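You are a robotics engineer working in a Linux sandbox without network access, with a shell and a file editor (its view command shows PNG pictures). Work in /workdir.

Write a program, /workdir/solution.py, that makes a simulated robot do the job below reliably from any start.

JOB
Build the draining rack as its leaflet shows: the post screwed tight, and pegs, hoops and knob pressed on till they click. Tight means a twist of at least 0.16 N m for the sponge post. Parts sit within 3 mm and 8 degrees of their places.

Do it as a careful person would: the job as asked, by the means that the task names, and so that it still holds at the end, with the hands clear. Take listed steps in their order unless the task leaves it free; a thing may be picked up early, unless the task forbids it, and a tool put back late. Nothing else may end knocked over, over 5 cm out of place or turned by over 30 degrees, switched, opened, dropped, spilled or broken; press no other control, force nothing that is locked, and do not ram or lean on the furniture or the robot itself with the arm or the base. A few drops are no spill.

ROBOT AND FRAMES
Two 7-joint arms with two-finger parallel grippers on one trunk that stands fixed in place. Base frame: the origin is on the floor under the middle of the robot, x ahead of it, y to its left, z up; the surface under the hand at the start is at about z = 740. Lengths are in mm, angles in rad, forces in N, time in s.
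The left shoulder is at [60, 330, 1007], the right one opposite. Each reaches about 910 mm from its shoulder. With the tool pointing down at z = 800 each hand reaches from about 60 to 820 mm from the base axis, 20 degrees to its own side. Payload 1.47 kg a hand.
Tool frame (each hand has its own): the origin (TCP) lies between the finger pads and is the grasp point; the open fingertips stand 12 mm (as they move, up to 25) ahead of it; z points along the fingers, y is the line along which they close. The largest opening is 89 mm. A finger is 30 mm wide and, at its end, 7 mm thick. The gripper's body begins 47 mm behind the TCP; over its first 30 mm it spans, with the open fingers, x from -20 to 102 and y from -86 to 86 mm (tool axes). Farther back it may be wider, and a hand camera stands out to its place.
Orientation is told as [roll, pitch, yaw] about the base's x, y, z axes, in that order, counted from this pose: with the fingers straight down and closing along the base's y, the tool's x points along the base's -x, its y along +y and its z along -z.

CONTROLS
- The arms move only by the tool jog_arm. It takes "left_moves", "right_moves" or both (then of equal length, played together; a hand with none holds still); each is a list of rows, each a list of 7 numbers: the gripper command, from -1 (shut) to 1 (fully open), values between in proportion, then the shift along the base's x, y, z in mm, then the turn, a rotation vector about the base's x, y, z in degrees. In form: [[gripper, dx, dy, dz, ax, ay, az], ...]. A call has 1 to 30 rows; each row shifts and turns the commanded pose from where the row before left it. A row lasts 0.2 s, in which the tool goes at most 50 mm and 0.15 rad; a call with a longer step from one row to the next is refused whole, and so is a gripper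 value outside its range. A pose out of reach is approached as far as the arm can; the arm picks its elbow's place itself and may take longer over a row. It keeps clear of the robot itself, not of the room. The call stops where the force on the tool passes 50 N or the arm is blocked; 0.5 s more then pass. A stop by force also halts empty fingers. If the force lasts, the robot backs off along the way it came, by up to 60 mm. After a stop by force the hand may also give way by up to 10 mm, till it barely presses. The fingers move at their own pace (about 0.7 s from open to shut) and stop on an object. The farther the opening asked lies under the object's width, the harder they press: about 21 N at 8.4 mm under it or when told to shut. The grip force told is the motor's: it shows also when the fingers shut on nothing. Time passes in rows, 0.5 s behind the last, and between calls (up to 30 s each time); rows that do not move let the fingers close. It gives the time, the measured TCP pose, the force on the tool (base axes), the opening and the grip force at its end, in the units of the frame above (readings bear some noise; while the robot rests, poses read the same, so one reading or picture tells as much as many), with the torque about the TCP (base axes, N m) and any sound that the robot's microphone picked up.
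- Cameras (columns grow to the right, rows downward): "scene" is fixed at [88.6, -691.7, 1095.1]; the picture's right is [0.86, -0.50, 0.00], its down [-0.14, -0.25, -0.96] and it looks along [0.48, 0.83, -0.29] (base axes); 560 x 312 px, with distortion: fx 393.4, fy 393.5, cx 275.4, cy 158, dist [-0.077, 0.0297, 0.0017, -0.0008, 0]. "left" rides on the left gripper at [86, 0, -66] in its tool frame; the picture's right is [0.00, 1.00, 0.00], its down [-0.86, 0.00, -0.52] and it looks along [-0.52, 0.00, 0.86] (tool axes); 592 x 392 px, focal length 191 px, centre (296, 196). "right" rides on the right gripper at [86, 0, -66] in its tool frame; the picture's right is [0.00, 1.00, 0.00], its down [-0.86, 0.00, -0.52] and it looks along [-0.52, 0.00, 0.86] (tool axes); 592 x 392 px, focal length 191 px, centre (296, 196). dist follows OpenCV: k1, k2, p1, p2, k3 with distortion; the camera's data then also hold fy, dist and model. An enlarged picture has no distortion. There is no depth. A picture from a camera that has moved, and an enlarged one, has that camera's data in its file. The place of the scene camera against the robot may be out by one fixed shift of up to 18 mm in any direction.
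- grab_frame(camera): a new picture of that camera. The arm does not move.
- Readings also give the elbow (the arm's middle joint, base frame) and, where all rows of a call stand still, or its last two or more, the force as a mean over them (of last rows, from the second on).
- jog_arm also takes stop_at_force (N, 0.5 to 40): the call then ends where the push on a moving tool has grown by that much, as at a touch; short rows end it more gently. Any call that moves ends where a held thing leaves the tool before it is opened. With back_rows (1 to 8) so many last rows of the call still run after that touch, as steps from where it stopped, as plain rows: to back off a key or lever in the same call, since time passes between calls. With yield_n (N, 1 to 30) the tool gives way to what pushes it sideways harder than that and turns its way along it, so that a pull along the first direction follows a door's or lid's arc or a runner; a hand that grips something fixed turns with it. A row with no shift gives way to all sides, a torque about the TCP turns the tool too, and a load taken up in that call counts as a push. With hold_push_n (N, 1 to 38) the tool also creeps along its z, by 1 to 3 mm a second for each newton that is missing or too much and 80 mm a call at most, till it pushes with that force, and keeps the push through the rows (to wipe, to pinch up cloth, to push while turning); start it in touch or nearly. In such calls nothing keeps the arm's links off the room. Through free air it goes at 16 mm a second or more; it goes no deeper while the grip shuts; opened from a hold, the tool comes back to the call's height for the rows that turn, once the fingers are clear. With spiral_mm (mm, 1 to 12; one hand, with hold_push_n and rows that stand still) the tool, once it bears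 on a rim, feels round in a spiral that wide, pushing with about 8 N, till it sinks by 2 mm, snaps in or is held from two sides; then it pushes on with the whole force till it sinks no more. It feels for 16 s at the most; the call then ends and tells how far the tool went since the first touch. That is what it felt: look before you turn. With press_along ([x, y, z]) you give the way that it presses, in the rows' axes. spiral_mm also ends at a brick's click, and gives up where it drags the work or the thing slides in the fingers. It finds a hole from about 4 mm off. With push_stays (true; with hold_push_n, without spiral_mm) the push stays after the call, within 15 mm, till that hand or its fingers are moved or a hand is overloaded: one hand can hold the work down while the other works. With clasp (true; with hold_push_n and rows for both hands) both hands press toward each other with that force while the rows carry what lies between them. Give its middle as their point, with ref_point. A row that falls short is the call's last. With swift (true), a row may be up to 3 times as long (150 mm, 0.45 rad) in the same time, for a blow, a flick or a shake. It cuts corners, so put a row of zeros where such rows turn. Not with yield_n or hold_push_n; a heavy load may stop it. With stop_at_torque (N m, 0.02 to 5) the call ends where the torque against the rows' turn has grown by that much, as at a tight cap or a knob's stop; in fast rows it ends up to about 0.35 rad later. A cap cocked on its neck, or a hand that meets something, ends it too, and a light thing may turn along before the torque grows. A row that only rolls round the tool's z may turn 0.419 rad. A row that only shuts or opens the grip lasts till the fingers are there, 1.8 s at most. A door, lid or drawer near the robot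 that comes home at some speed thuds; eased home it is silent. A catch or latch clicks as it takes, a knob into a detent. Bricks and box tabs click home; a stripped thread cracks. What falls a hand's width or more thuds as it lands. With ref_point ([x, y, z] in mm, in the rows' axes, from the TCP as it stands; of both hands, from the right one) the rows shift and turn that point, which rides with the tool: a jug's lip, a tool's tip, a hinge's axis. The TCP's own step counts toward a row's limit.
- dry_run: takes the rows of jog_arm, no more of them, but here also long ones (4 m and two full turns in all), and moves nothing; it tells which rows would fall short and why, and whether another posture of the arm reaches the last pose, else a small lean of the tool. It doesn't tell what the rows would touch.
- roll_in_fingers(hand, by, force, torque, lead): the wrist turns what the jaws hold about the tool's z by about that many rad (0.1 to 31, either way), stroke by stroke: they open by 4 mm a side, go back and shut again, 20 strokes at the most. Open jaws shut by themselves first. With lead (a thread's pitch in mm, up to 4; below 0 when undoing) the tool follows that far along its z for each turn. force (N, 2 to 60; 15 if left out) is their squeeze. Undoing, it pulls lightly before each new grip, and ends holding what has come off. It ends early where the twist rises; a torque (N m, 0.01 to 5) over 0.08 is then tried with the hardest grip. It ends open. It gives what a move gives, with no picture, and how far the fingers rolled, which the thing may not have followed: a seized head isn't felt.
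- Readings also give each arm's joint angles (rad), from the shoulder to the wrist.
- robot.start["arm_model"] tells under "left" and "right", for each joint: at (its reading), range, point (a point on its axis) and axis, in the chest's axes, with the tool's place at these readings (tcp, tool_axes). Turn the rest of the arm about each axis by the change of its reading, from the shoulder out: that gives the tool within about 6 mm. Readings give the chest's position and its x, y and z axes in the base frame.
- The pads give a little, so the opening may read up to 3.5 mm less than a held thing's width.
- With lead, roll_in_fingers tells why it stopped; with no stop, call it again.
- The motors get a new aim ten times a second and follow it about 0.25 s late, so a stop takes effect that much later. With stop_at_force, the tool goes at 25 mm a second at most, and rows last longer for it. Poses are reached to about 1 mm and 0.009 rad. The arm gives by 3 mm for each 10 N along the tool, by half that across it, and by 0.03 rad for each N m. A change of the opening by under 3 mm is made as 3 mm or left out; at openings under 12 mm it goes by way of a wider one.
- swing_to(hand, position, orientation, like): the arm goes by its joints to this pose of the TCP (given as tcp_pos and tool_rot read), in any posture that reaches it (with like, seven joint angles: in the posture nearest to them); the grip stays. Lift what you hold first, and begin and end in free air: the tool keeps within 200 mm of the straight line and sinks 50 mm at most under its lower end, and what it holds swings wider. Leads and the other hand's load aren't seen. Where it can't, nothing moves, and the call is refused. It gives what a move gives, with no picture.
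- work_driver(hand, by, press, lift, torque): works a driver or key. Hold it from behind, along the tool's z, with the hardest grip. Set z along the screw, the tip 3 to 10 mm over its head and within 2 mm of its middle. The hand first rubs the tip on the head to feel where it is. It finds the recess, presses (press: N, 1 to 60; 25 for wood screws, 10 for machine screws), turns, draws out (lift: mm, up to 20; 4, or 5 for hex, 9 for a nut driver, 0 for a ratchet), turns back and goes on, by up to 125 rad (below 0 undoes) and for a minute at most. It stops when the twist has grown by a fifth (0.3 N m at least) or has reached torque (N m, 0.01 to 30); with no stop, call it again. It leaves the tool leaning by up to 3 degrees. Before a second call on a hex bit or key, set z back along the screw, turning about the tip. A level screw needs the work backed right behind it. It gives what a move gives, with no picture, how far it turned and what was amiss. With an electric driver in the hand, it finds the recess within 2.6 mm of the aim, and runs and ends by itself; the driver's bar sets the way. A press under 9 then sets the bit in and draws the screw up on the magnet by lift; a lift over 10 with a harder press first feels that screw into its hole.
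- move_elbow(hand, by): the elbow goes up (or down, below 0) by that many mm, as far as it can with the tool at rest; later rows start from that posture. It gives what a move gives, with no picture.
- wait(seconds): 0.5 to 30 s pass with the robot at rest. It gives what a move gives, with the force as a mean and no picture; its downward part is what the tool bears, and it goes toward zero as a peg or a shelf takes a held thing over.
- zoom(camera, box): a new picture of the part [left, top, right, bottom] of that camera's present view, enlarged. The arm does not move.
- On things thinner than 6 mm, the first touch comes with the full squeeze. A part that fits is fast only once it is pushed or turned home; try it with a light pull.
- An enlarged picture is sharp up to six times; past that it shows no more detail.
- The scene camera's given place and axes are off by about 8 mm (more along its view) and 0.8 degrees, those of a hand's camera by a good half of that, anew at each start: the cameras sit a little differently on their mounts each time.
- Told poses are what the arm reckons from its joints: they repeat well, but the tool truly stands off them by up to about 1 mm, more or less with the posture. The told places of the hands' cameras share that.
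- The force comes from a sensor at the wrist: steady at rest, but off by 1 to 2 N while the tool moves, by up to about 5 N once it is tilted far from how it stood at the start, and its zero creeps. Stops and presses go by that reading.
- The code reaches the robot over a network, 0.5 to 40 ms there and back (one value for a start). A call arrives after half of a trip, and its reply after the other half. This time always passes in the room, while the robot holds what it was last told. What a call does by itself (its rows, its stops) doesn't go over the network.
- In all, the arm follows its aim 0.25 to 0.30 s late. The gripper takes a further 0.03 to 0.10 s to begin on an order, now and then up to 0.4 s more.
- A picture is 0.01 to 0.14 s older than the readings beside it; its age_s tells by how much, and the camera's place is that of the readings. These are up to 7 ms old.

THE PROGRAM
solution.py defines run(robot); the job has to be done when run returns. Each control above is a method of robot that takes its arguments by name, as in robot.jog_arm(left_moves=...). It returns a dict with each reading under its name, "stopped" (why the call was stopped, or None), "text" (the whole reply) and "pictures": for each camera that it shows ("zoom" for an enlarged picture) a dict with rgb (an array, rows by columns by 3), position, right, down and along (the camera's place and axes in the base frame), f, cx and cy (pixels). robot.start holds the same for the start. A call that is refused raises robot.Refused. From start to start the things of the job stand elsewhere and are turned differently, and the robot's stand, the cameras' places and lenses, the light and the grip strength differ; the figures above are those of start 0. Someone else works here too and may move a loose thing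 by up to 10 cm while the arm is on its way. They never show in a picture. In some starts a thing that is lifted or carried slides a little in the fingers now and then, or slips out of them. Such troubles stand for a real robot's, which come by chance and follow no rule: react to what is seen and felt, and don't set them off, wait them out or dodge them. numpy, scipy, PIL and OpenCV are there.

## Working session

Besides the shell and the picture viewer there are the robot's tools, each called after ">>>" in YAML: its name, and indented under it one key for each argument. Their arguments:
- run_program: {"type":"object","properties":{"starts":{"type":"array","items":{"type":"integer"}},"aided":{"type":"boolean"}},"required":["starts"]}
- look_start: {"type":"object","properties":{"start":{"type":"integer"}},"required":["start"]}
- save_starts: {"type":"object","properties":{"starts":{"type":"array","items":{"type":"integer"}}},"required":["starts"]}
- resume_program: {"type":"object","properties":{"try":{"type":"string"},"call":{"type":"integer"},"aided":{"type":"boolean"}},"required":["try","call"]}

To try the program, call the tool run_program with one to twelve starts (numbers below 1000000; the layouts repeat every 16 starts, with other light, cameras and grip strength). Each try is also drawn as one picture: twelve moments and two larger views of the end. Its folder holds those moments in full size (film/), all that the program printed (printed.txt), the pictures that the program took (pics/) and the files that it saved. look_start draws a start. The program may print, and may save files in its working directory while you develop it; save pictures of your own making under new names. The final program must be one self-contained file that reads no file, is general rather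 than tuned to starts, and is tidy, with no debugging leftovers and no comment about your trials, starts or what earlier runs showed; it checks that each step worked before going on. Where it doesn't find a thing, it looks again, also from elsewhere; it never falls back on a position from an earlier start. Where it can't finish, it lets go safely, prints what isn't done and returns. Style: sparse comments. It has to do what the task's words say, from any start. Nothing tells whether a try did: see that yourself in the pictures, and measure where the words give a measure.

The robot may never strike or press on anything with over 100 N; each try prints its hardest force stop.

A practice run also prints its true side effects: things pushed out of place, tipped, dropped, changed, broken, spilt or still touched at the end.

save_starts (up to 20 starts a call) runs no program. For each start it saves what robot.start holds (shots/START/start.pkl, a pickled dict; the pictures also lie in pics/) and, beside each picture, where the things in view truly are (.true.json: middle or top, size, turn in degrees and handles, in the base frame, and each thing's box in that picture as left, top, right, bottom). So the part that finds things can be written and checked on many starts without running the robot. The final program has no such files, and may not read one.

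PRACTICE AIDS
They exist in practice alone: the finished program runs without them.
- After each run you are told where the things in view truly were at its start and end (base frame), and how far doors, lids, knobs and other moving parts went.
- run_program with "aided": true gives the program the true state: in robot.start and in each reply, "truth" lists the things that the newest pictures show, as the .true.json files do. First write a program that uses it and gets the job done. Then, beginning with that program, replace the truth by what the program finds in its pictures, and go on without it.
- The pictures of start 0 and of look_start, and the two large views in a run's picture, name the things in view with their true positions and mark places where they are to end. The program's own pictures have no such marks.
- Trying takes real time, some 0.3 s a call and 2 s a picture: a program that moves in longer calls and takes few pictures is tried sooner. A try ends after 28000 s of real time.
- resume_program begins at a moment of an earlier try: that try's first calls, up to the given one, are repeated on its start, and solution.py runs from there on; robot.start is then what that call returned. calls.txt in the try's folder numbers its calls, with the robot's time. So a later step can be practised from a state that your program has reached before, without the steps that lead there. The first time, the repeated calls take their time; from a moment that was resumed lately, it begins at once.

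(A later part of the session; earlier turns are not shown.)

```bash
cd /workdir; ls; wc -l src/*; cat src/h_job.py
```

```text
build.sh
dev
pics
runs
shots
solution.py
src
start0
   88 src/a_math.py
  154 src/b_shapes.py
  226 src/c_arm.py
  160 src/d_vision.py
  274 src/e_find.py
   85 src/f_terrain.py
  237 src/g_plan.py
  548 src/h_job.py
 1772 total
# ---------------------------------------------------------------- the job

SURVEY = [(480, 15, 110, -470), (650, 25, 110, -470), (650, 25, 320, -300), (650, 25, 520, -110), (480, 15, 520, -110), (480, 15, 320, -300)]
TWIST = 0.25                # N m; the post is tight from 0.16 on
SLIDES = [np.array([(x, 0, z, 0, swing, 0) for x in (0, -7, 7) for z in (0, -6, -12, 6) for swing in swings])
          for swings in ((0, -0.15, 0.15), (-0.3, 0.3, -0.45, 0.45))]
POKES = [STILL] + [shift(*radius * spin(Z * angle)[0]) for radius, count in ((1.9, 6), (3.6, 12)) for angle in np.arange(count) * 2 * np.pi / count]


def overhead(x, y, lean=0.0, z=1000.0):
    return join(np.array([x, y, z, 0, -np.radians(lean), np.pi]))


def parking(arm):
    return overhead(310, 520 * arm.outward)


@lru_cache(None)
def part_skin(kind):
    return skin(kind.solids, 7)


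class Job:
    def __init__(self, robot):
        readings = dict(robot.start)
        self.arms = [Arm(robot, readings, side) for side in ("left", "right")]
        self.planner = Planner(self.arms)
        self.base = self.leaflet = self.clutter = self.area = self.bounds = None
        self.loose = []
        self.fitted = []        # seats that have their part
        self.fast = []          # seats whose part has clicked or is screwed tight
        self.lost = None        # a part that isn't where it was last known to be
        self.found = None       # the part that was last found by a search
        self.busy = None        # the arm at work
        self.move = None        # the move that it is making
        self.hold = None        # the pose, in its tool's frame, of the part that it holds

    # ------------------------------------------------------------ knowing where things are

    def rack(self):
        return [Part(seat.kind, self.base @ seat.pose) for seat in self.fitted]

    def fixtures(self):
        return [Part(BASE, self.base), self.leaflet]

    def things(self, *but):
        return self.fixtures() + self.rack() + [part for part in self.loose if part not in but]

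    def terrain(self, *but):
        return Terrain(self.clutter, self.things(*but))

    def survey(self, z):
        self.park()
        views = []
        for x, lean, *sides in SURVEY:
            move_both(self.arms, [overhead(x, y, lean, z) for y in sides])
            views += [arm.look() for arm in self.arms]
        move_both(self.arms, [parking(arm) for arm in self.arms])
        for arm in self.arms:
            arm.rest()
        return views

    def get_bearings(self):
        for z in (1000, 970, 1030):
            views = self.survey(z)
            for arm in self.arms:
                arm.white = table_colour([view for view in views if view.arm is arm])
            quality, base = find_base(views, (400, -400), (880, 400))
            if quality > 0.25:
                break
        else:
            raise Trouble("the base is not to be seen")
        seen = [calibrate(arm, [view for view in views if view.arm is arm], base) for arm in self.arms]
        self.base = frame(seen[0][:3, :3], (*np.mean(seen, 0)[:2, 3], TABLE))
        for arm, pose in zip(self.arms, seen):
            arm.stand = shift(*(self.base - pose)[:3, 3])
        self.leaflet = Part(LEAFLET, find_leaflet(views, self.base))
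        self.bounds = self.base[:2, 3] - (310, 390), self.base[:2, 3] + (290, 530)
        for kind, count in KIT.items():
            self.loose += locate(kind, views, *self.bounds, self.things(), count, kind.tilts[:1], 0.7)
        self.area = np.array([self.base[:2, 3]] + [part.middle[:2] for part in self.loose])
        self.clutter = clutter_map(views, self.things(), self.area[:, 0].min() - 20)

    def views_over(self, spot, points=None):
        """Three pictures of a place from well above it; enlarged ones, if points are given."""
        arm = self.busy if self.busy and spot[1] * self.busy.outward > -150 else self.arms[int(spot[1] < 0)]
        if self.hold is not None:
            arm = self.busy
        else:
            self.employ(arm, 89)
        views = []
        for x, y in ((-20, -70), (-20, 70), (-120, 0)):
            self.travel(arm, overhead(np.clip(spot[0] + x, 300, 690), spot[1] + y, 25, 940))
            views.append(arm.look(points, 30))
        return views

    def search(self):
        """Looks for the lost part, first round about and then all over the table, and closely at whatever might be it."""
        kind, spot = self.lost.kind, self.lost.middle[:2]
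        ground, others = Terrain(self.clutter, self.fixtures()), self.things()[1:]
        for z in (None, 980, 1020):
            views = self.survey(z) if z else self.views_over(spot)
            low, high = np.add(self.bounds, [[-100], [100]]) if z else (spot - 190, spot + 190)
            tried = []
            for score, guess in candidates(kind, views, low, high, others, ground):
                if score > 0.8 and len(tried) < 3 and not any(near(guess, pose, 40, 181) for pose in tried):
                    tried.append(guess.pose)
                    middle = guess.middle[:2]
                    close = self.views_over(middle, np.vstack(guess.solids))
                    for score, part in candidates(kind, close, middle - 60, middle + 60, others, ground)[:1]:
                        if score > 1.2:
                            self.lost, self.found = None, settled(part)
                            self.loose.append(self.found)
                            return
        raise Trouble(f"the {kind.name} is nowhere to be seen")

    def sight_part(self, arm, part):
        """Corrects a loose part's pose by a close look."""
        view = arm.look(np.vstack(part.solids), 25)
        hidden = screens([view], part, self.things(part))
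        pose, quality = refine(part, [view], hidden)
        if quality < (0.15 if part is self.found else 0.35):
            return False
        part.pose = pose
        if part.kind.marks and pose[2, 2] > 0.9:
            part.pose = true_turn(part, view, hidden[0])
            part.pose = refine(part, [view], hidden, (2, 1))[0]
        return True

    def sight_load(self, view):
        """Corrects the pose of the part in the hand, which may have slid along the pads or swung between them."""
        def hold(x):
            return self.hold @ centre @ nudge(x) @ inv(centre)

        kind, centre, hidden = self.move.part.kind, self.move.grip.centre, view.hand(body=False)
        eye = apply(inv(self.hold), LENS[:3, 3])
        looks = [(kind.solids, kind.colour, 0.08)] + [([face], "white", 0.15) for face in kind.faces if face[0, 2] < eye[2] - 25]
        outlines = [Outline(view, solids, colour, lambda x: view.tool @ hold(x), hidden, error) for solids, colour, error in looks]
        spread = np.array([2.5, 0.4, 1.2, 0.08 if kind is HOOP else 0.008, 0.05, 0.008])
        x, quality = fit(outlines, spread, (5, 3, 2, 1))
        for slides in SLIDES:
            if quality < 0.8:
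                fits = [fit(outlines, spread * (2, 1, 4, 1, 3, 1), (5, 3, 2, 1), slide) for slide in slides]
                fits = [(x, quality)] + [(y, share - 0.1 - 0.01 * norm(y / spread)) for y, share in fits]
                x, quality = max(fits, key=lambda result: result[1])
        if quality > 0.3:
            self.hold = hold(x)
        return quality > 0.3

    def sight_rack(self, view, reaches=(4, 2, 1)):
        """Corrects the base's pose by its studs, its ring and the parts on it."""
        def place(x):
            return self.base @ nudge([*x[:3], 0, 0, x[3]])

        load = [] if self.hold is None else [Part(self.move.part.kind, view.tool @ self.hold)]
        rack = self.rack()
        close = load + rack + [part for part in self.loose if norm(part.middle - self.base[:3, 3]) < 300]
        hidden = view.hand() | view.cover([solid for part in close for solid in part.solids], 1 + view.f / 150)
        outlines = [Outline(view, solids, "white", place, hidden, 0.08) for solids in (STUD_TOPS, RING_TOP)]
        for part, seat in zip(rack, self.fitted):
            hidden = screens([view], part, [other for other in close if other is not part])[0]
            outlines.append(Outline(view, placed(seat.pose, seat.kind.solids), seat.kind.colour, place, hidden, 0.2))
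        x, quality = fit(outlines, (reaches[0], reaches[0], 0.7, 0.005 * reaches[0]), reaches)
        if quality > 0.35:
            self.base = place(x)
        return quality > 0.35

    def find_rack(self):
        """Finds the base again after it has been moved."""
        views = self.views_over(self.base[:2, 3])
        if sum(self.sight_rack(view, (8, 5, 3, 2)) for view in views) < 2:
            _, pose = find_base(views, self.base[:2, 3] - 130, self.base[:2, 3] + 130)
            if pose is not None:
                self.base = max(alike(BASE, pose), key=lambda pose: pose[:3, 0] @ self.base[:3, 0])
            if not sum(self.sight_rack(view, (8, 5, 3, 2)) for view in views):
                raise Trouble("the base is not to be seen")

    def sits(self, seat):
        """Whether a look shows the part in its seat."""
        arm = self.busy
        self.travel(arm, shift(z=25) @ arm.pose @ shift(z=-30), arm.pose)
        view = arm.look(placed(self.base @ seat.pose, [np.vstack(seat.kind.solids)])[0], 55)
        self.sight_rack(view)
        part = Part(seat.kind, self.base @ seat.pose)
        others = [other for other in self.things() if norm((other.middle - part.middle)[:2]) > 3]
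        solids = seat.kind.solids[-1:] if seat.kind is DIVIDER else seat.kind.solids
        outline = Outline(view, solids, seat.kind.colour, lambda x: shift(*x) @ part.pose, screens([view], part, others)[0])
        x, quality = fit([outline], (1, 1, 2), (3, 2, 1))
        if quality > 0.3 and norm(x) < 3:
            return True
        self.fitted.remove(seat)
        self.lost = part
        self.search()
        if near(self.found, part.pose, 4, 8):
            self.loose.remove(self.found)
            self.fitted.append(seat)
        return seat in self.fitted

    # ------------------------------------------------------------ getting about

    def route(self, arm, goal):
        """A path up, over whatever is in the way, and down to where the hand is still clear above a tool pose."""
        terrain = self.terrain()
        points = np.vstack(hand_skin(round(arm.opening), round(arm.asked if self.hold is None else arm.opening)))
        if self.hold is not None:
            points = np.vstack([points, apply(self.hold, part_skin(self.move.part.kind))])
        start, change = arm.course(goal)
        way = start + change * np.linspace(0, 1, 4 * int(duration(change)) + 5)[:, None]
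        poses = join(way)
        depth = np.maximum(terrain.depth(apply(poses, points), 22), terrain.depth(arm.wrist(poses)[:, None], "wrist") + 45)
        top = way[:, 2] + np.maximum(depth + 15, 0)
        way[:, 2] = np.minimum(np.maximum.accumulate(top), np.maximum.accumulate(top[::-1])[::-1])
        reach = arm.wrist(join(way)) - arm.pivots[0]
        way[:, :2] -= 1.1 * unit(reach[:, :2]) * np.maximum(norm(reach, axis=1, keepdims=True) - STRETCH + 4, 0)
        return np.concatenate([paced([start, way[0]], 1.5), paced(way)[1:]])

    def travel(self, arm, *goals):
        """Takes the route to the first of some goals that the arm can get to."""
        stopped = "it would fall short"
        for goal in goals:
            path = self.route(arm, goal)
            if arm.reaches(path):
                stopped = arm.jog(arm.rows(path))
                self.check_load()
                if not stopped and norm((arm.pose - path[-1])[:3, 3]) < 12:
                    return
                break
        self.planner.failed.append((arm, goal))
        raise Trouble(f"the {arm.side} hand did not get through ({stopped or 'it fell short'})")

    def rise(self):
        if self.busy:
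            self.travel(self.busy, self.busy.pose)

    def park(self):
        if self.busy:
            self.rise()
            self.busy.asked = 89.0
            self.travel(self.busy, parking(self.busy))
            self.busy.rest()
        self.busy = None

    def employ(self, arm, opening):
        """Gets an empty hand ready, with the other one out of its way."""
        if self.busy is arm:
            self.rise()
        else:
            self.park()
        self.busy, arm.asked = arm, float(opening)

    def check_load(self):
        if self.hold is not None and self.busy.opening < min(0.5 * self.move.grip.width, 8):
            self.lost, self.hold = Part(self.move.part.kind, self.busy.pose @ self.hold), None
            raise Trouble(f"the {self.lost.kind.name} has slipped out of the fingers")

    # ------------------------------------------------------------ handling parts

    def rests(self, kind, terrain, tilts):
        spots = terrain.free_spots(self.area, self.base[:2, 3] - (170, 0), 3)
        return [shift(*spot) @ turn(Z, yaw) @ kind.rest(tilt) for spot in spots for tilt in tilts for yaw in kind.turns(tilt, 45)]

    def plan(self, part, seat, detour, *without):
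        terrain = self.terrain(part, *without)
        rests = self.rests(part.kind, terrain, part.kind.tilts[:2]) if detour else ()
        return self.planner.plan(part, terrain, self.busy, self.base @ seat.pose, rests)

    def choose(self, parts, seat):
        """The best next move for filling a seat; if every part for it is hemmed in, a neighbour goes out of the way."""
        for detour, most in ((False, 6), (True, 30)):
            move = min((self.plan(part, seat, detour) for part in parts), key=lambda move: move.cost)
            if move.cost < most:
                return move
        for part in parts:
            neighbours = sorted((other for other in self.loose if other is not part), key=lambda other: norm(other.middle - part.middle))
            for count, other in enumerate(neighbours[:5], 1):
                if np.isfinite(self.plan(part, seat, True, *neighbours[:count]).cost):
                    rests = self.rests(other.kind, self.terrain(), other.kind.tilts[:1])
                    move = self.planner.plan(other, self.terrain(other), self.busy, None, rests)
                    if np.isfinite(move.cost):
                        return move
        self.park()
        self.lost = parts[0]
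        self.loose.remove(self.lost)
        raise Trouble(f"no {seat.kind.name} is within reach")

    def pick(self, move):
        """Takes the part, unless a close look shows that the move has to be planned anew."""
        arm, part, grip, expected = move.arm, move.part, move.grip, move.part.pose
        self.employ(arm, grip.gap)
        self.travel(arm, shift(z=40) @ move.pick @ shift(z=-50), shift(z=55) @ move.pick)
        if not self.sight_part(arm, part):
            self.loose.remove(part)
            self.lost = part
            return False
        tool = part.pose @ inv(expected) @ move.pick
        if norm((tool - move.pick)[:3, 3]) > 6 or norm(turn_between(tool, move.pick)) > 0.12:
            return False
        self.travel(arm, tool @ BACK)
        self.planner.failed.append((arm, tool))
        end = move.goal @ grip.pose
        if not arm.reaches(np.concatenate([arm.line(tool), self.route(arm, end), [end]])):
            self.planner.failed.append((arm, end))
            return False
        self.found = None
        if arm.move(tool @ BACK, 3, stop_at_force=7) or arm.move(tool, 3, stop_at_force=7):
            raise Trouble(f"the fingers met something on the way to the {part.kind.name}")
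        miss = (inv(arm.pose) @ tool)[:3, 3] * (1, 0, 1)
        arm.grip(0)
        if not -4.5 < arm.opening - grip.width < 3 + 0.3 * abs(grip.skew):
            arm.grip(grip.gap)
            raise Trouble(f"the fingers did not shut on the {part.kind.name}")
        self.planner.failed.pop()
        self.loose.remove(part)
        self.move, self.hold = move, shift(*miss) @ inv(grip.pose)
        return True

    def release(self, arm):
        self.check_load()
        arm.grip(max(self.move.grip.width + 14, arm.opening + 10))
        self.hold = None
        arm.move(arm.pose @ BACK)

    def put_down(self, arm, rest):
        kind = self.move.part.kind
        self.travel(arm, rest @ inv(self.hold))
        self.sight_load(arm.look(apply(arm.pose @ self.hold, part_skin(kind)), 25))
        arm.move(shift(z=10) @ rest @ inv(self.hold), stop_at_force=7)
        arm.lower(20, 3)
        self.release(arm)
        self.loose.append(Part(kind, rest))

    def set_aside(self):
        """Puts what the hand holds on a free piece of table."""
        kind, terrain = self.move.part.kind, self.terrain()
        rests = np.array([alike(kind, rest) for rest in self.rests(kind, terrain, kind.tilts)])
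        openings = self.move.grip.width, self.move.grip.gap
        arm, tool = self.planner.best([self.busy], rests @ inv(self.hold), openings, terrain, shift(z=3))
        self.put_down(arm, tool @ self.hold)

    def peek(self, arm, tool, seat):
        """Sights the rack from where a hand that is turned like this has a seat in the middle of its picture."""
        spot = apply(self.base @ seat.pose, seat.entry * Z)
        self.travel(arm, shift(*(spot - apply(tool @ LENS, 190 * Z))) @ tool, shift(z=50) @ tool)
        view = arm.look(spot[None], 80)
        if not self.sight_rack(view):
            return False
        for under in self.rack():
            if under.kind in (PEG, POST) and norm(under.pose[:2, 3] - spot[:2]) < 10:
                hidden = view.hand() | view.cover(placed(view.tool @ self.hold, seat.kind.solids), 3)
                pin = Outline(view, under.kind.solids[-1:], None, lambda x: shift(*x) @ under.pose, hidden)
                x, quality = fit([pin], (1.2, 1.2), (2.5, 1.5, 1))
                self.base = shift(*x * (quality > 0.5)) @ self.base
        return True

    def insert(self, arm, seat):
        """Brings the held part to its seat and feels its way in."""
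        def aim(above=0.0):
            return shift(z=above) @ self.base @ seat.pose @ heading @ inv(self.hold)

        def height():
            self.check_load()
            return (arm.pose - aim())[2, 3]

        def check_room():
            self.planner.best([arm], aim(1), (self.move.grip.width, self.move.grip.gap), self.terrain(), STILL)

        heading = inv(self.base @ seat.pose) @ self.move.goal
        if seat.kind is POST:
            self.travel(arm, aim(seat.entry + 10))
            before = arm.pose
            arm.jog(arm.rolls(2.6))
            heading = heading @ turn(Z, np.degrees(turn_between(before, arm.pose)[2]))
        for pokes in (7, 7, len(POKES)):
            if not self.peek(arm, aim(), seat):
                self.find_rack()
                check_room()
            for _ in range(3):
                self.travel(arm, aim(seat.entry + 10))
                arm.move(aim(seat.entry + 10), stop_at_force=7)
                self.check_load()
                seen = self.sight_load(arm.look(apply(arm.pose @ self.hold, part_skin(seat.kind)), 15))
                if seat.kind is POST and not (seen and angle_between(aim()[:3, 2], -Z) < 4):
                    raise Trouble("the post has swung between the fingers")
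                if norm((arm.pose - aim(seat.entry + 10))[:3, 3]) < 5:
                    break
                check_room()
            for offset in POKES[:pokes]:
                for above in (6, 4):
                    arm.move(offset @ aim(seat.entry + above))
                arm.lower(seat.entry + 7, 2.5)
                arm.bear(8, height() + 3)
                if height() < min(seat.entry - 3, 8.5):
                    return
                arm.move(shift(z=seat.entry + 6 - height()) @ arm.pose)
            if not seen:
                break
        self.planner.failed.append((arm, aim()))
        raise Trouble(f"the {seat.kind.name} does not go onto its seat")

    def press(self, seat):
        """Presses a part home with the shut fingertips; tells whether it clicked."""
        def top():
            return self.base @ seat.pose @ shift(z=seat.kind.height)

        before = top()
        arm, tool = self.planner.best(self.arms, alike(PEG, before)[:, None] @ FINGERTIPS, (0,), self.terrain(), shift(z=12))
        self.employ(arm, 0)
        self.travel(arm, shift(z=30) @ tool)
        self.sight_rack(arm.look(apply(self.base @ seat.pose, part_skin(seat.kind)), 55))
        arm.move(shift(z=8) @ top() @ inv(before) @ tool, 2, stop_at_force=7)
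        arm.lower(14, 2.5)
        arm.bear(34, 12)
        return bool(arm.heard)

    # ------------------------------------------------------------ the post

    def draw_near(self, seat):
        """Hooks the ring and draws the base in until an upright hand can get over the post's stud."""
        for _ in range(3):
            offset = min(((arm.pivots[0] - (self.base @ seat.pose)[:3, 3]) * (1, 1, 0) for arm in self.arms), key=norm)
            if norm(offset) < 690:
                return
            ring = self.base @ shift(*RING, FLOOR + 3)
            arm, tool = self.planner.best(self.arms, alike(PEG, ring) @ FINGERTIPS[0], (0,), self.terrain(), shift(z=10))
            self.employ(arm, 0)
            self.travel(arm, shift(z=60) @ tool)
            if self.sight_rack(arm.look(apply(self.base, RING_TOP[0]), 80)):
                tool = self.base @ shift(*RING, FLOOR + 3) @ inv(ring) @ tool
                arm.move(tool, stop_at_force=5)
                arm.move(shift(*unit(offset) * (norm(offset) - 682 + 16)) @ arm.pose, 12, stop_at_force=18)
                arm.move(shift(*unit(offset) * -5) @ arm.pose)
                self.base = shift(*unit(offset) * (norm(offset) - 682)) @ self.base
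            self.find_rack()

    def screw(self, arm):
        """Runs the post down its thread by rolling the wrist, with a fresh grip for each stroke."""
        for stroke in range(7):
            before = arm.twist(arm.pose[:3, 3])
            arm.jog(arm.rolls(-2.7), hold_push_n=5)
            self.check_load()
            place = arm.pose[:3, 3]
            if stroke == 6 or stroke > 2 and arm.twist(place) - before > 0.06:
                return
            arm.grip(30)
            arm.move(shift(z=3) @ arm.pose)
            arm.jog(arm.rolls(2.7))
            arm.move(frame(arm.pose[:3, :3], place))
            arm.grip(0)

    def tighten(self, seat):
        """Turns the post by its knurled foot until the wrist feels the twist; tells whether it has."""
        shaft = Part(replace(POST, solids=POST.solids[2:]), self.base @ seat.pose)
        terrain = Terrain(self.clutter, [thing for thing in self.things() if thing.kind is not POST] + [shaft])
        tools, middle = alike(POST, shaft.pose)[:, None] @ np.array([grip.pose for grip in FOOT_GRIPS]), shaft.pose[:3, 3]
        arm, tool = self.planner.best(self.arms, tools, (30, 44), terrain, STILL, about(middle, -20), about(middle, -40))
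        self.employ(arm, 44)
        self.travel(arm, shift(z=20) @ tool @ shift(z=-30), tool)
        self.sight_rack(arm.look(np.vstack(shaft.solids), 55))
        tool, middle = self.base @ seat.pose @ inv(shaft.pose) @ tool, (self.base @ seat.pose)[:3, 3]
        self.travel(arm, tool)
        if arm.move(tool, stop_at_force=7):
            self.planner.failed.append((arm, tool))
            raise Trouble("the fingers met something on the way to the post's foot")
        idle, twists = arm.twist(middle), [0.0, 0.0]
        arm.grip(0)
        while len(twists) < 20 and twists[-1] < TWIST:
            arm.move(about(middle, -2.2) @ arm.pose, 2)
            twists.append(arm.twist(middle) - idle)
        arm.grip(44)
        return twists[-1] > TWIST or np.mean(twists[-6:]) > 0.8 * TWIST

    # ------------------------------------------------------------ one step, and all of them

    def fill(self, seat):
        """Makes one move towards filling a seat."""
        parts = [part for part in self.loose if part.kind is seat.kind]
        if not parts:
            self.lost = Part(seat.kind, self.base)
            return
        if self.busy and self.busy.contorted:
            self.park()
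        if seat.kind is POST and not parts[0].astray:
            self.draw_near(seat)
        move = self.choose([part for part in parts if part.astray] or parts, seat)
        arm = move.arm
        if not self.pick(move):
            return
        if not move.final:
            self.put_down(arm, move.goal)
            return
        self.insert(arm, seat)
        if seat.kind is POST:
            self.screw(arm)
        if seat.click and not arm.heard:
            arm.bear(26, 10)
        if seat.click and arm.heard:
            self.fast.append(seat)
        self.release(arm)
        self.fitted.append(seat)

    def do(self, seat):
        troubles, self.planner.failed = 0, []
        for _ in range(30):
            try:
                self.rise()
                if self.hold is not None:
                    self.set_aside()
                elif self.lost:
                    self.search()
                elif seat not in self.fitted:
                    self.fill(seat)
                elif not self.sits(seat):
                    self.fast = [other for other in self.fast if other is not seat]
                elif seat in self.fast or not (seat.click or seat.kind is POST):
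                    return
                elif self.press(seat) if seat.click else self.tighten(seat):
                    self.fast.append(seat)
            except Trouble as trouble:
                print(f"{seat.kind.name}: {trouble}")
                troubles += 1
                if troubles > 5:
                    break
        raise Trouble(f"the {seat.kind.name} could not be fitted")

    def let_go(self):
        """Ends with both hands empty and clear, whatever has happened."""
        for _ in range(3):
            try:
                if self.hold is not None:
                    self.set_aside()
                self.park()
                return
            except Trouble as trouble:
                print(f"While letting go: {trouble}")


def run(robot):
    job, todo = Job(robot), list(STEPS)
    try:
        job.get_bearings()
        while todo:
            job.do(todo[0])
            todo.pop(0)
        print("The rack is built.")
    except Trouble as trouble:
        print(f"Stopped: {trouble}. Not done:", ", ".join(seat.kind.name for seat in todo))
    finally:
        job.let_go()
```

```bash
cd /workdir; cat src/g_plan.py src/f_terrain.py
```

```text
# ---------------------------------------------------------------- ways to hold and to move a part

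PAD = 15.5
STILL, BACK = np.eye(4), shift(z=-15)


@dataclass(eq=False)
class Grip:
    pose: np.ndarray        # of the tool, in the part's frame
    centre: np.ndarray      # between the pads: x along them, y across them, z along the part
    width: float
    price: float
    fits: bool              # whether the part can be fitted in this grip
    skew: float = 0.0       # degrees by which the shutting fingers have to swing the part round
    play: float = 14.0      # how much wider than the part the fingers open

    @property
    def gap(self):
        return self.width + self.play + 0.5 * abs(self.skew)

    def on(self, poses):
        return about((poses @ self.centre)[..., :3, 3], self.skew) @ poses @ self.pose


def make_grip(lean, corner, out, height, width, heading=0, side=1, price=0.0, fits=True):
    """The tool leans by lean from the part's axis; the pads' upper (1) or lower (-1) corner is at this height and this far out from it."""
    pose = (turn(Z, heading) @ shift(out, 0, height) @ turn(Y, -lean) @ frame(np.diag([side, -side, -1]), 0)
            @ shift(-side * corner * PAD, 0, -fingertip(width)))
    centre = turn(Z, heading) @ shift(z=height - corner * 5)
    return Grip(pose, centre, width, price + 0.008 * min(lean, 45) + 0.15 * (side < 0), fits)


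def from_above(height, width, headings=(0,), leans=(0, 15, 30, 45), **more):
    return [make_grip(lean, -1, -PAD * (1 - 0.85 * lean / 45) * np.cos(np.radians(lean)), height, width, heading, side, **more)
            for lean in leans for side in ((1, -1) if lean else (1,)) for heading in headings]


def from_aside(middle, bite, width, leans, headings=(0,), **more):
    """Grips on a lying part: the pads meet it about a middle height and reach down past its axis by bite."""
    grips = []
    for lean in leans:
        corner = 1 if lean <= 90 else -1
        slope = np.tan(np.radians(min(lean, 180 - lean, 89)))
        height = middle + corner * min(PAD, bite * (slope - 1 / slope) / 2)
        grips += [make_grip(lean, corner, bite, height, width, heading, side, **more) for heading in headings for side in (1, -1)]
    return grips


def hoop_grips():
    """On the bar and a little way into one bend, so that the hoop can't swing; a lying hoop is taken by a leg."""
    grips = [make_grip(lean, -1, 0.32 * lean - 25.5, 66 - 0.3 * lean, 5.7, 90, side) for lean in (0, 15, 30, 45) for side in (1, -1)]
    grips.append(make_grip(0, -1, -5.5, 66, 5.7, 90))
    for grip in grips:
        grip.centre = turn(Z, 90) @ shift(z=75)
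    legs = from_aside(44, 4, 5.7, (45, 60, 90), range(-30, 31, 15), fits=False)
    return grips + carried(legs, shift(y=35)) + carried(legs, shift(y=-35))


def carried(grips, pose):
    return [replace(grip, pose=pose @ grip.pose, centre=pose @ grip.centre, fits=False) for grip in grips]


def skewed(grips):
    return [replace(grip, skew=skew, price=grip.price + abs(skew) / 20, fits=False) for grip in grips for skew in (-45, -22, 22, 45)]


def shallow(*places):
    """Grips with just the fingertips, at places (height, width) along a part that lies among other things."""
    return [grip for middle, width in places for grip in from_aside(middle, 2.5, width, (55, 90, 125), price=1.5, fits=False)]


def tumbling(kind, width):
    """Grips with which a short part is turned a quarter, from either end to its side or back."""
    grips = [make_grip(lean, -1, min(width / 2 - 0.3 - 2 * PAD * np.cos(np.radians(lean)), -3), 0.3, width, side=side, price=0.5, fits=False)
             for lean, side in ((54, 1), (36, -1))]
    return grips + carried(grips, kind.overturn)


GRIPS = {
    PEG: from_aside(45, 7, 13.4, (45, 55, 65, 75)) + from_aside(45, 7, 13.4, (30, 90, 110, 135, 150), fits=False)
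    + skewed(from_aside(42, 7, 13.4, (55, 70, 120, 135))) + from_above(38, 13.6) + shallow((8, 26.4), (34, 14), (58, 12.8)),
    TIP: from_above(3, 18.5) + from_aside(11, 7, 18.5, (60, 75)) + from_aside(9, 7, 18.5, (90, 120), fits=False)
    + tumbling(TIP, 18.5) + shallow((9, 18.5)) + from_above(10, 18.5, leans=(0, 30), price=1.5),
    HOOP: hoop_grips(),
    POST: from_above(54, 12.7, leans=(0,)) + from_above(54, 12.7, leans=(15, 30), fits=False) + shallow((33, 17.7), (70, 12.7))
    + from_aside(40, 9, 17.7, (30, 45, 55, 65, 75, 90, 110, 135, 150), fits=False) + skewed(from_aside(40, 9, 17.7, (45, 65, 120, 140))),
    DISH: from_above(3, 60) + tumbling(DISH, 60) + from_above(8, 60, leans=(0, 30), price=1.5),
    HANGER: from_above(2.5, 46.8, range(0, 60, 15), (0, 15, 30)) + tumbling(HANGER, 46.8),
    KNOB: from_above(8, 21, leans=(0, 15, 30)) + tumbling(KNOB, 21) + shallow((10, 21)),
    BEAKER: from_above(55, 58) + from_aside(60, 10, 58, (45, 60)) + from_aside(25, 10, 58, (90, 120, 135), fits=False),
    DIVIDER: from_above(81, 15.5, range(0, 90, 15), (0, 15, 30)) + from_aside(88, 5, 15.5, (30, 45, 90), range(0, 90, 15), fits=False),
}
FOOT_GRIPS = from_above(6.5, 30, leans=(32, 40))
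FINGERTIPS = np.array([make_grip(lean, -1, -2 if lean else -PAD, 0, 0).pose for lean in (0, 15, 30)])


def alike(kind, pose):
    """The poses in which a part of this kind looks as it does in the given one."""
    count = kind.folds or 24
    return pose @ turn(Z, np.arange(count) * 360 / count)


def shifts(places):
    return frame(np.broadcast_to(np.eye(3), (len(places), 3, 3)), places)


def pinches(kind, count, dice):
    """Random lines along which a part can be pinched, across its round pieces or from end to end: frames (y along it) and width."""
    for solid in kind.solids:
        rings = solid.reshape(2, -1, 3)
        start, end = rings.mean(1)
        length, radius = norm(end - start), norm(rings - rings.mean(1, keepdims=True), axis=2).mean()
        if len(solid) > 8 and length > 6:
            axes = frame(Rotation.align_vectors([end - start], [Z])[0].as_matrix(), start) @ turn(Z, dice.uniform(0, 360, count))
            yield axes @ shifts(np.outer(dice.uniform(2, length - 2, count), Z)), 2 * radius
    if kind.mouth and kind.height < 25:
        places = np.outer(dice.uniform(0, np.max(kind.solids[0][:, 0]) - 3, count), X) + kind.height / 2 * Z
        yield turn(Z, dice.uniform(0, 360, count)) @ shifts(places) @ turn(X, 90), kind.height


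class Planner:
    def __init__(self, arms):
        self.arms, self.failed = arms, []

    def costs(self, arm, poses, openings, terrain, cant=0.15):
        """What it costs to bring an open hand to each of these tool poses."""
        cost = np.full(len(poses), np.inf)
        lean = angle_between(poses[:, :3, 2], -Z)
        able = np.flatnonzero((lean < 77) & (abs(poses[:, 2, 1]) < cant) & (norm(arm.wrist(poses) - arm.pivots[0], axis=1) < STRETCH + 10))
        if len(able):
            cost[able] = terrain.crowding(arm, poses[able], openings) + (lean[able] / 70) ** 4
        for other, pose in self.failed:
            cost += 2 * (other is arm) * (norm((poses - pose)[:, :3, 3], axis=1) < 110) * (norm(turn_between(pose, poses), axis=1) < 0.3)
        return cost

    def best(self, arms, tools, openings, terrain, *stages):
        """The arm and the tool pose, out of some, for which all stages of a motion come cheapest."""
        tools = tools.reshape(-1, 4, 4)
        costs = np.tile(angle_between(tools[:, :3, 2], -Z) / 20, (len(arms), 1))
        for arm, cost in zip(arms, costs):
            for stage in stages:
                cost += self.costs(arm, stage @ tools, openings, terrain)
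                if np.isfinite(cost).any():
                    cost[np.isfinite(cost)] += arm.strain(stage @ tools[np.isfinite(cost)])
        if not np.isfinite(costs).any():
            raise Trouble("there is no room for the hand")
        side, index = np.unravel_index(costs.argmin(), costs.shape)
        return arms[side], tools[index]

    def options(self, kind, poses, terrain, ways):
        """For each of a part's poses and each way (arm, grip) to hold it: the least cost, and the tool's pose for it."""
        variants = np.array([alike(kind, pose) for pose in poses])
        tools = np.array([np.concatenate([grip.on(variants[:1]), variants[1:] @ grip.pose]) for _, grip in ways])
        cost = np.array([self.costs(arm, tool.reshape(-1, 4, 4), (grip.width, grip.gap), terrain).reshape(tool.shape[:2])
                         for (arm, grip), tool in zip(ways, tools)])
        for arm in self.arms:
            chosen = np.isfinite(cost) & np.array([other is arm for other, _ in ways])[:, None, None]
            if chosen.any():
                cost[chosen] += arm.strain(tools[chosen])
        best = cost.argmin(2)[..., None, None, None]
        return cost.min(2).T, np.swapaxes(np.take_along_axis(tools, best, 2)[:, :, 0], 0, 1)

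    def plan(self, part, terrain, busy, seat=None, rests=()):
        """The first move on the cheapest way to a part's seat, by way of rests on the table if need be; without a seat, to a rest."""
        ways = [(arm, grip) for arm in self.arms for grip in GRIPS[part.kind] if len(rests) or grip.fits]
        cost, tools = self.options(part.kind, [part.pose, *rests] + [seat] * (seat is not None), terrain, ways)
        togo = np.zeros(len(cost) - 1)
        if seat is not None:
            cost[-1, [not grip.fits for _, grip in ways]] = togo[:-1] = np.inf
        legs = cost[:, None] + cost[None, 1:] + [2 + grip.price + 0.3 * (arm is not busy) for arm, grip in ways]
        leg = legs.min(2)
        for _ in range(3):
            togo = np.minimum(togo, (leg[1:] + togo).min(1))
        stop = np.argmin(leg[0] + togo)
        way = legs[0, stop].argmin()
        arm, grip = ways[way]
        return Move(leg[0, stop] + togo[stop], part, arm, grip, tools[0, way], tools[stop + 1, way] @ inv(grip.pose), stop == len(rests))

    def improvise(self, part, terrain):
        """The best of many random grips for lifting a part out of a tight place, if any of them fits."""
        dice, points, moves = np.random.default_rng(len(self.failed)), skin(part.solids, 2 + part.kind.height / 30), []
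        count = 60000 // (len(part.kind.solids) + 1)
        for centres, width in pinches(part.kind, count, dice):
            centres = part.pose @ centres @ turn(Y, dice.uniform(0, 360, count))
            out, bite, tip = dice.uniform(-13, 13, count), dice.uniform(2.5, 10, count), fingertip(width)
            tools, openings = centres @ shifts(np.c_[out, 0 * out, bite - tip]), (round(width), round(width + 8))
            price = 0.02 * norm(centres[:, :3, 3] - part.middle, axis=1) - 0.15 * bite + 0.03 * abs(out) + 3 * abs(tools[:, 2, 1])
            for arm in self.arms:
                cost = price + self.costs(arm, tools, openings, terrain, 0.6)
                best = np.argsort(cost)[:min(300, np.isfinite(cost).sum())]
                x, y, z = np.moveaxis(apply(inv(tools[best]), points), -1, 0)
                best = best[~((abs(x) < PAD + 2) & (z < tip + 1.5) & (abs(y) > width / 2 + 1.2) | (z < -34)).any(1)]
                if len(best):
                    cost = cost[best] + terrain.crowding(arm, tools[best] @ BACK, openings) + arm.strain(tools[best])
                    tool, centre = tools[best[cost.argmin()]], centres[best[cost.argmin()]]
                    grip = Grip(inv(part.pose) @ tool, inv(part.pose) @ centre, width, 0, False, play=8)
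                    moves.append(Move(cost.min(), part, arm, grip, tool, None, False))
        return min((move for move in moves if np.isfinite(move.cost)), key=lambda move: move.cost, default=None)

    def stroke(self, part, terrain, ground):
        """How the shut fingertips can rake a part towards more room, if they can: the arm, its first pose and the way."""
        dice, count, top = np.random.default_rng(len(self.failed)), 30000, np.vstack(part.solids)[:, 2].max()
        ways = np.arange(0, 71, 5)[:, None, None] * spin(np.outer(np.arange(24) * np.pi / 12, Z))[:, 0]
        points = apply(part.pose, core(part.kind))
        stuck = (ground.depth((points + ways[:, :, None])[..., None, :], 0) > 2).mean(2)
        gain = terrain.room(part.middle + ways, top + 15) - 0.1 * ways[..., 0]
        gain = np.where(np.maximum.accumulate(stuck) < stuck[0] + 0.04, gain - gain[0], 0)
        pick = dice.integers(24, size=count)
        ways, gain = ways[gain.argmax(0), np.arange(24)][pick], gain.max(0)[pick]
        rear = ((part.middle - points) @ unit(ways).T).max(0)
        behind, down = dice.uniform(0.4 * rear, rear + 10), dice.uniform(2, 16, count)
        tools = join(np.c_[np.zeros((count, 3)), dice.uniform(-1.1, 1.1, (count, 2)), dice.uniform(-np.pi, np.pi, count)])
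        corners = apply(tools, box((-14.5, 14.5), (-6, 6), [fingertip(0)]))
        tools[:, :3, 3] = part.middle * (1, 1, 0) + np.outer(top - down, Z) - unit(ways) * behind[:, None]
        tools[:, :3, 3] -= corners[np.arange(count), corners[..., 2].argmin(1)]
        ways, strokes = ways + unit(ways) * np.maximum(behind - rear, 0)[:, None], []
        for arm in self.arms:
            cost = np.where(gain > 5, -0.25 * gain - 0.4 * down, np.inf)
            for share in np.linspace(0, 1, 5):
                free = np.isfinite(cost)
                cost[free] += self.costs(arm, shifts(share * ways[free]) @ tools[free], (0,), terrain, 1) / 3
            best = np.argsort(cost)[:min(100, np.isfinite(cost).sum())]
            if len(best):
                cost = cost[best] + arm.strain(tools[best]) + arm.strain(shifts(ways[best]) @ tools[best])
                strokes.append((cost.min(), arm, tools[best[cost.argmin()]], ways[best[cost.argmin()]]))
        return min((stroke for stroke in strokes if np.isfinite(stroke[0])), key=lambda stroke: stroke[0], default=[None])[1:]


@dataclass(eq=False)
class Move:
    cost: float
    part: Part
    arm: Arm
    grip: Grip
    pick: np.ndarray        # the tool's pose for taking the part
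    goal: np.ndarray        # the part's pose at the end
    final: bool             # whether that is its seat
# ---------------------------------------------------------------- what is in the way

MAP_LOW, MAP_HIGH, MAP_STEP = np.array([200.0, -760.0]), np.array([1000.0, 760.0]), 2.0
MARGINS = (2, 5, 9, 15, 22)


def clutter_map(views, parts, front):
    """Heights of the things that are no part of the job: the space that no view shows to be empty."""
    solids = [solid for part in parts for solid in part.solids]
    filled, weight = volume(views, "thing", MAP_LOW, MAP_HIGH, 32, [view.hand() | view.cover(solids, 3) for view in views])
    full = np.uint8((filled > 0.8) & (weight > 1.5))
    layer, heights = cv2.morphologyEx(full[:5].min(0), cv2.MORPH_OPEN, np.ones((4, 4), np.uint8)), np.zeros_like(full[0])
    for level, cells in enumerate(full):
        layer = cv2.morphologyEx(cells, cv2.MORPH_OPEN, np.ones((3, 3), np.uint8)) & cv2.dilate(layer, disc(1))
        heights[layer > 0] = (level + 1) * CELL
    heights = cv2.resize(heights, None, fx=CELL / MAP_STEP, fy=CELL / MAP_STEP, interpolation=cv2.INTER_NEAREST)
    heights[:max(0, int((front - MAP_LOW[0]) / MAP_STEP))] = 0
    return heights * (Terrain(0 * heights, parts).grown[15] == 0)


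def skin(solids, spacing):
    """Points spread over the faces of some solids."""
    points = []
    for solid in solids:
        for corners in solid[ConvexHull(solid).simplices]:
            count = int(norm(corners - corners[[1, 2, 0]], axis=1).max() / spacing * 1.5) + 1
            i, j = np.triu_indices(count + 1)
            points.append(np.c_[i, j - i, count - j] @ corners / count)
    points = np.vstack(points)
    points = points[np.argsort(-norm(points - points.mean(0), axis=1))]
    return points[np.unique(np.round(points / spacing), axis=0, return_index=True)[1]]


@lru_cache(None)
def hand_skin(*openings):
    """Points on the fingers and on the rest of the hand, at these openings."""
    return (skin([s for opening in openings for s in finger_solids(opening)], 4),
            skin(gripper_solids(max(openings))[4:] + WRIST, 11))


class Terrain:
    """A map of heights above the table."""

    def __init__(self, clutter, parts):
        solids = [solid for part in parts for solid in (placed(part.pose, RELIEF) if part.kind is BASE else part.solids)]
        top = np.zeros_like(clutter)
        for solid in sorted(solids, key=lambda s: s[:, 2].max()):
            corners = np.int32(np.round((solid[:, :2] - MAP_LOW)[:, ::-1] / MAP_STEP * 8))
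            cv2.fillConvexPoly(top, cv2.convexHull(corners), int(np.clip(round(solid[:, 2].max() - TABLE), 0, 255)), shift=3)
        self.top = np.maximum(top, clutter)
        self.grown = {margin: cv2.dilate(self.top, disc(margin / MAP_STEP)) for margin in (0, *MARGINS)}
        self.grown["wrist"] = cv2.dilate(self.grown[22], np.ones((43, 43), np.uint8))

    def cells(self, points):
        cells = np.int32((points[..., :2] - MAP_LOW) / MAP_STEP + 0.5).clip(0, np.array(self.top.shape) - 1)
        return cells[..., 0], cells[..., 1]

    def depth(self, points, margin):
        """How far the deepest point lies under the top of whatever is within the margin of it."""
        return (self.grown[margin][self.cells(points)] + (TABLE - points[..., 2])).max(-1)

    def room(self, points, level):
        """How far each point is from whatever rises above a level, up to a hand's width."""
        return np.minimum(cv2.distanceTransform(np.uint8(self.top < level - TABLE), cv2.DIST_L2, 3)[self.cells(points)] * MAP_STEP, 80)

    def crowding(self, arm, poses, openings):
        """A cost for each tool pose that grows as the room around the hand shrinks; infinite if it would touch."""
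        cost = np.where(self.depth(arm.wrist(poses)[:, None], "wrist") < -52, 0, np.inf)
        for near, wide, price, step in ((2, 5, np.inf, 12), *zip(MARGINS, MARGINS[1:], (np.inf, 2.0, 0.6, 0.25), (1,) * 4)):
            free = np.isfinite(cost)
            fingers, body = (apply(poses[free], points[::step]) for points in hand_skin(*openings))
            cost[free] += np.where((self.depth(fingers, near) > -0.5) | (self.depth(body, wide) > -near - 2), price, 0)
        return cost

    def free_spots(self, area, near, count):
        """Places within the hull of some points that have room around them, the roomiest and nearest first."""
        inside = cv2.fillConvexPoly(np.zeros_like(self.top), cv2.convexHull(np.int32((area - MAP_LOW)[:, ::-1] / MAP_STEP)), 1)
        room = cv2.distanceTransform(np.uint8(self.top == 0) & cv2.dilate(inside, disc(20)), cv2.DIST_L2, 3) * MAP_STEP
        places = np.moveaxis(np.indices(room.shape), 0, -1) * MAP_STEP + MAP_LOW
        score = np.minimum(room, 80) - 0.05 * norm(places - near, axis=2)
        spots = []
        for _ in range(count):
            spots.append(places[np.unravel_index(score.argmax(), score.shape)])
            score[norm(places - spots[-1], axis=2) < 90] = -np.inf
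        return spots
```

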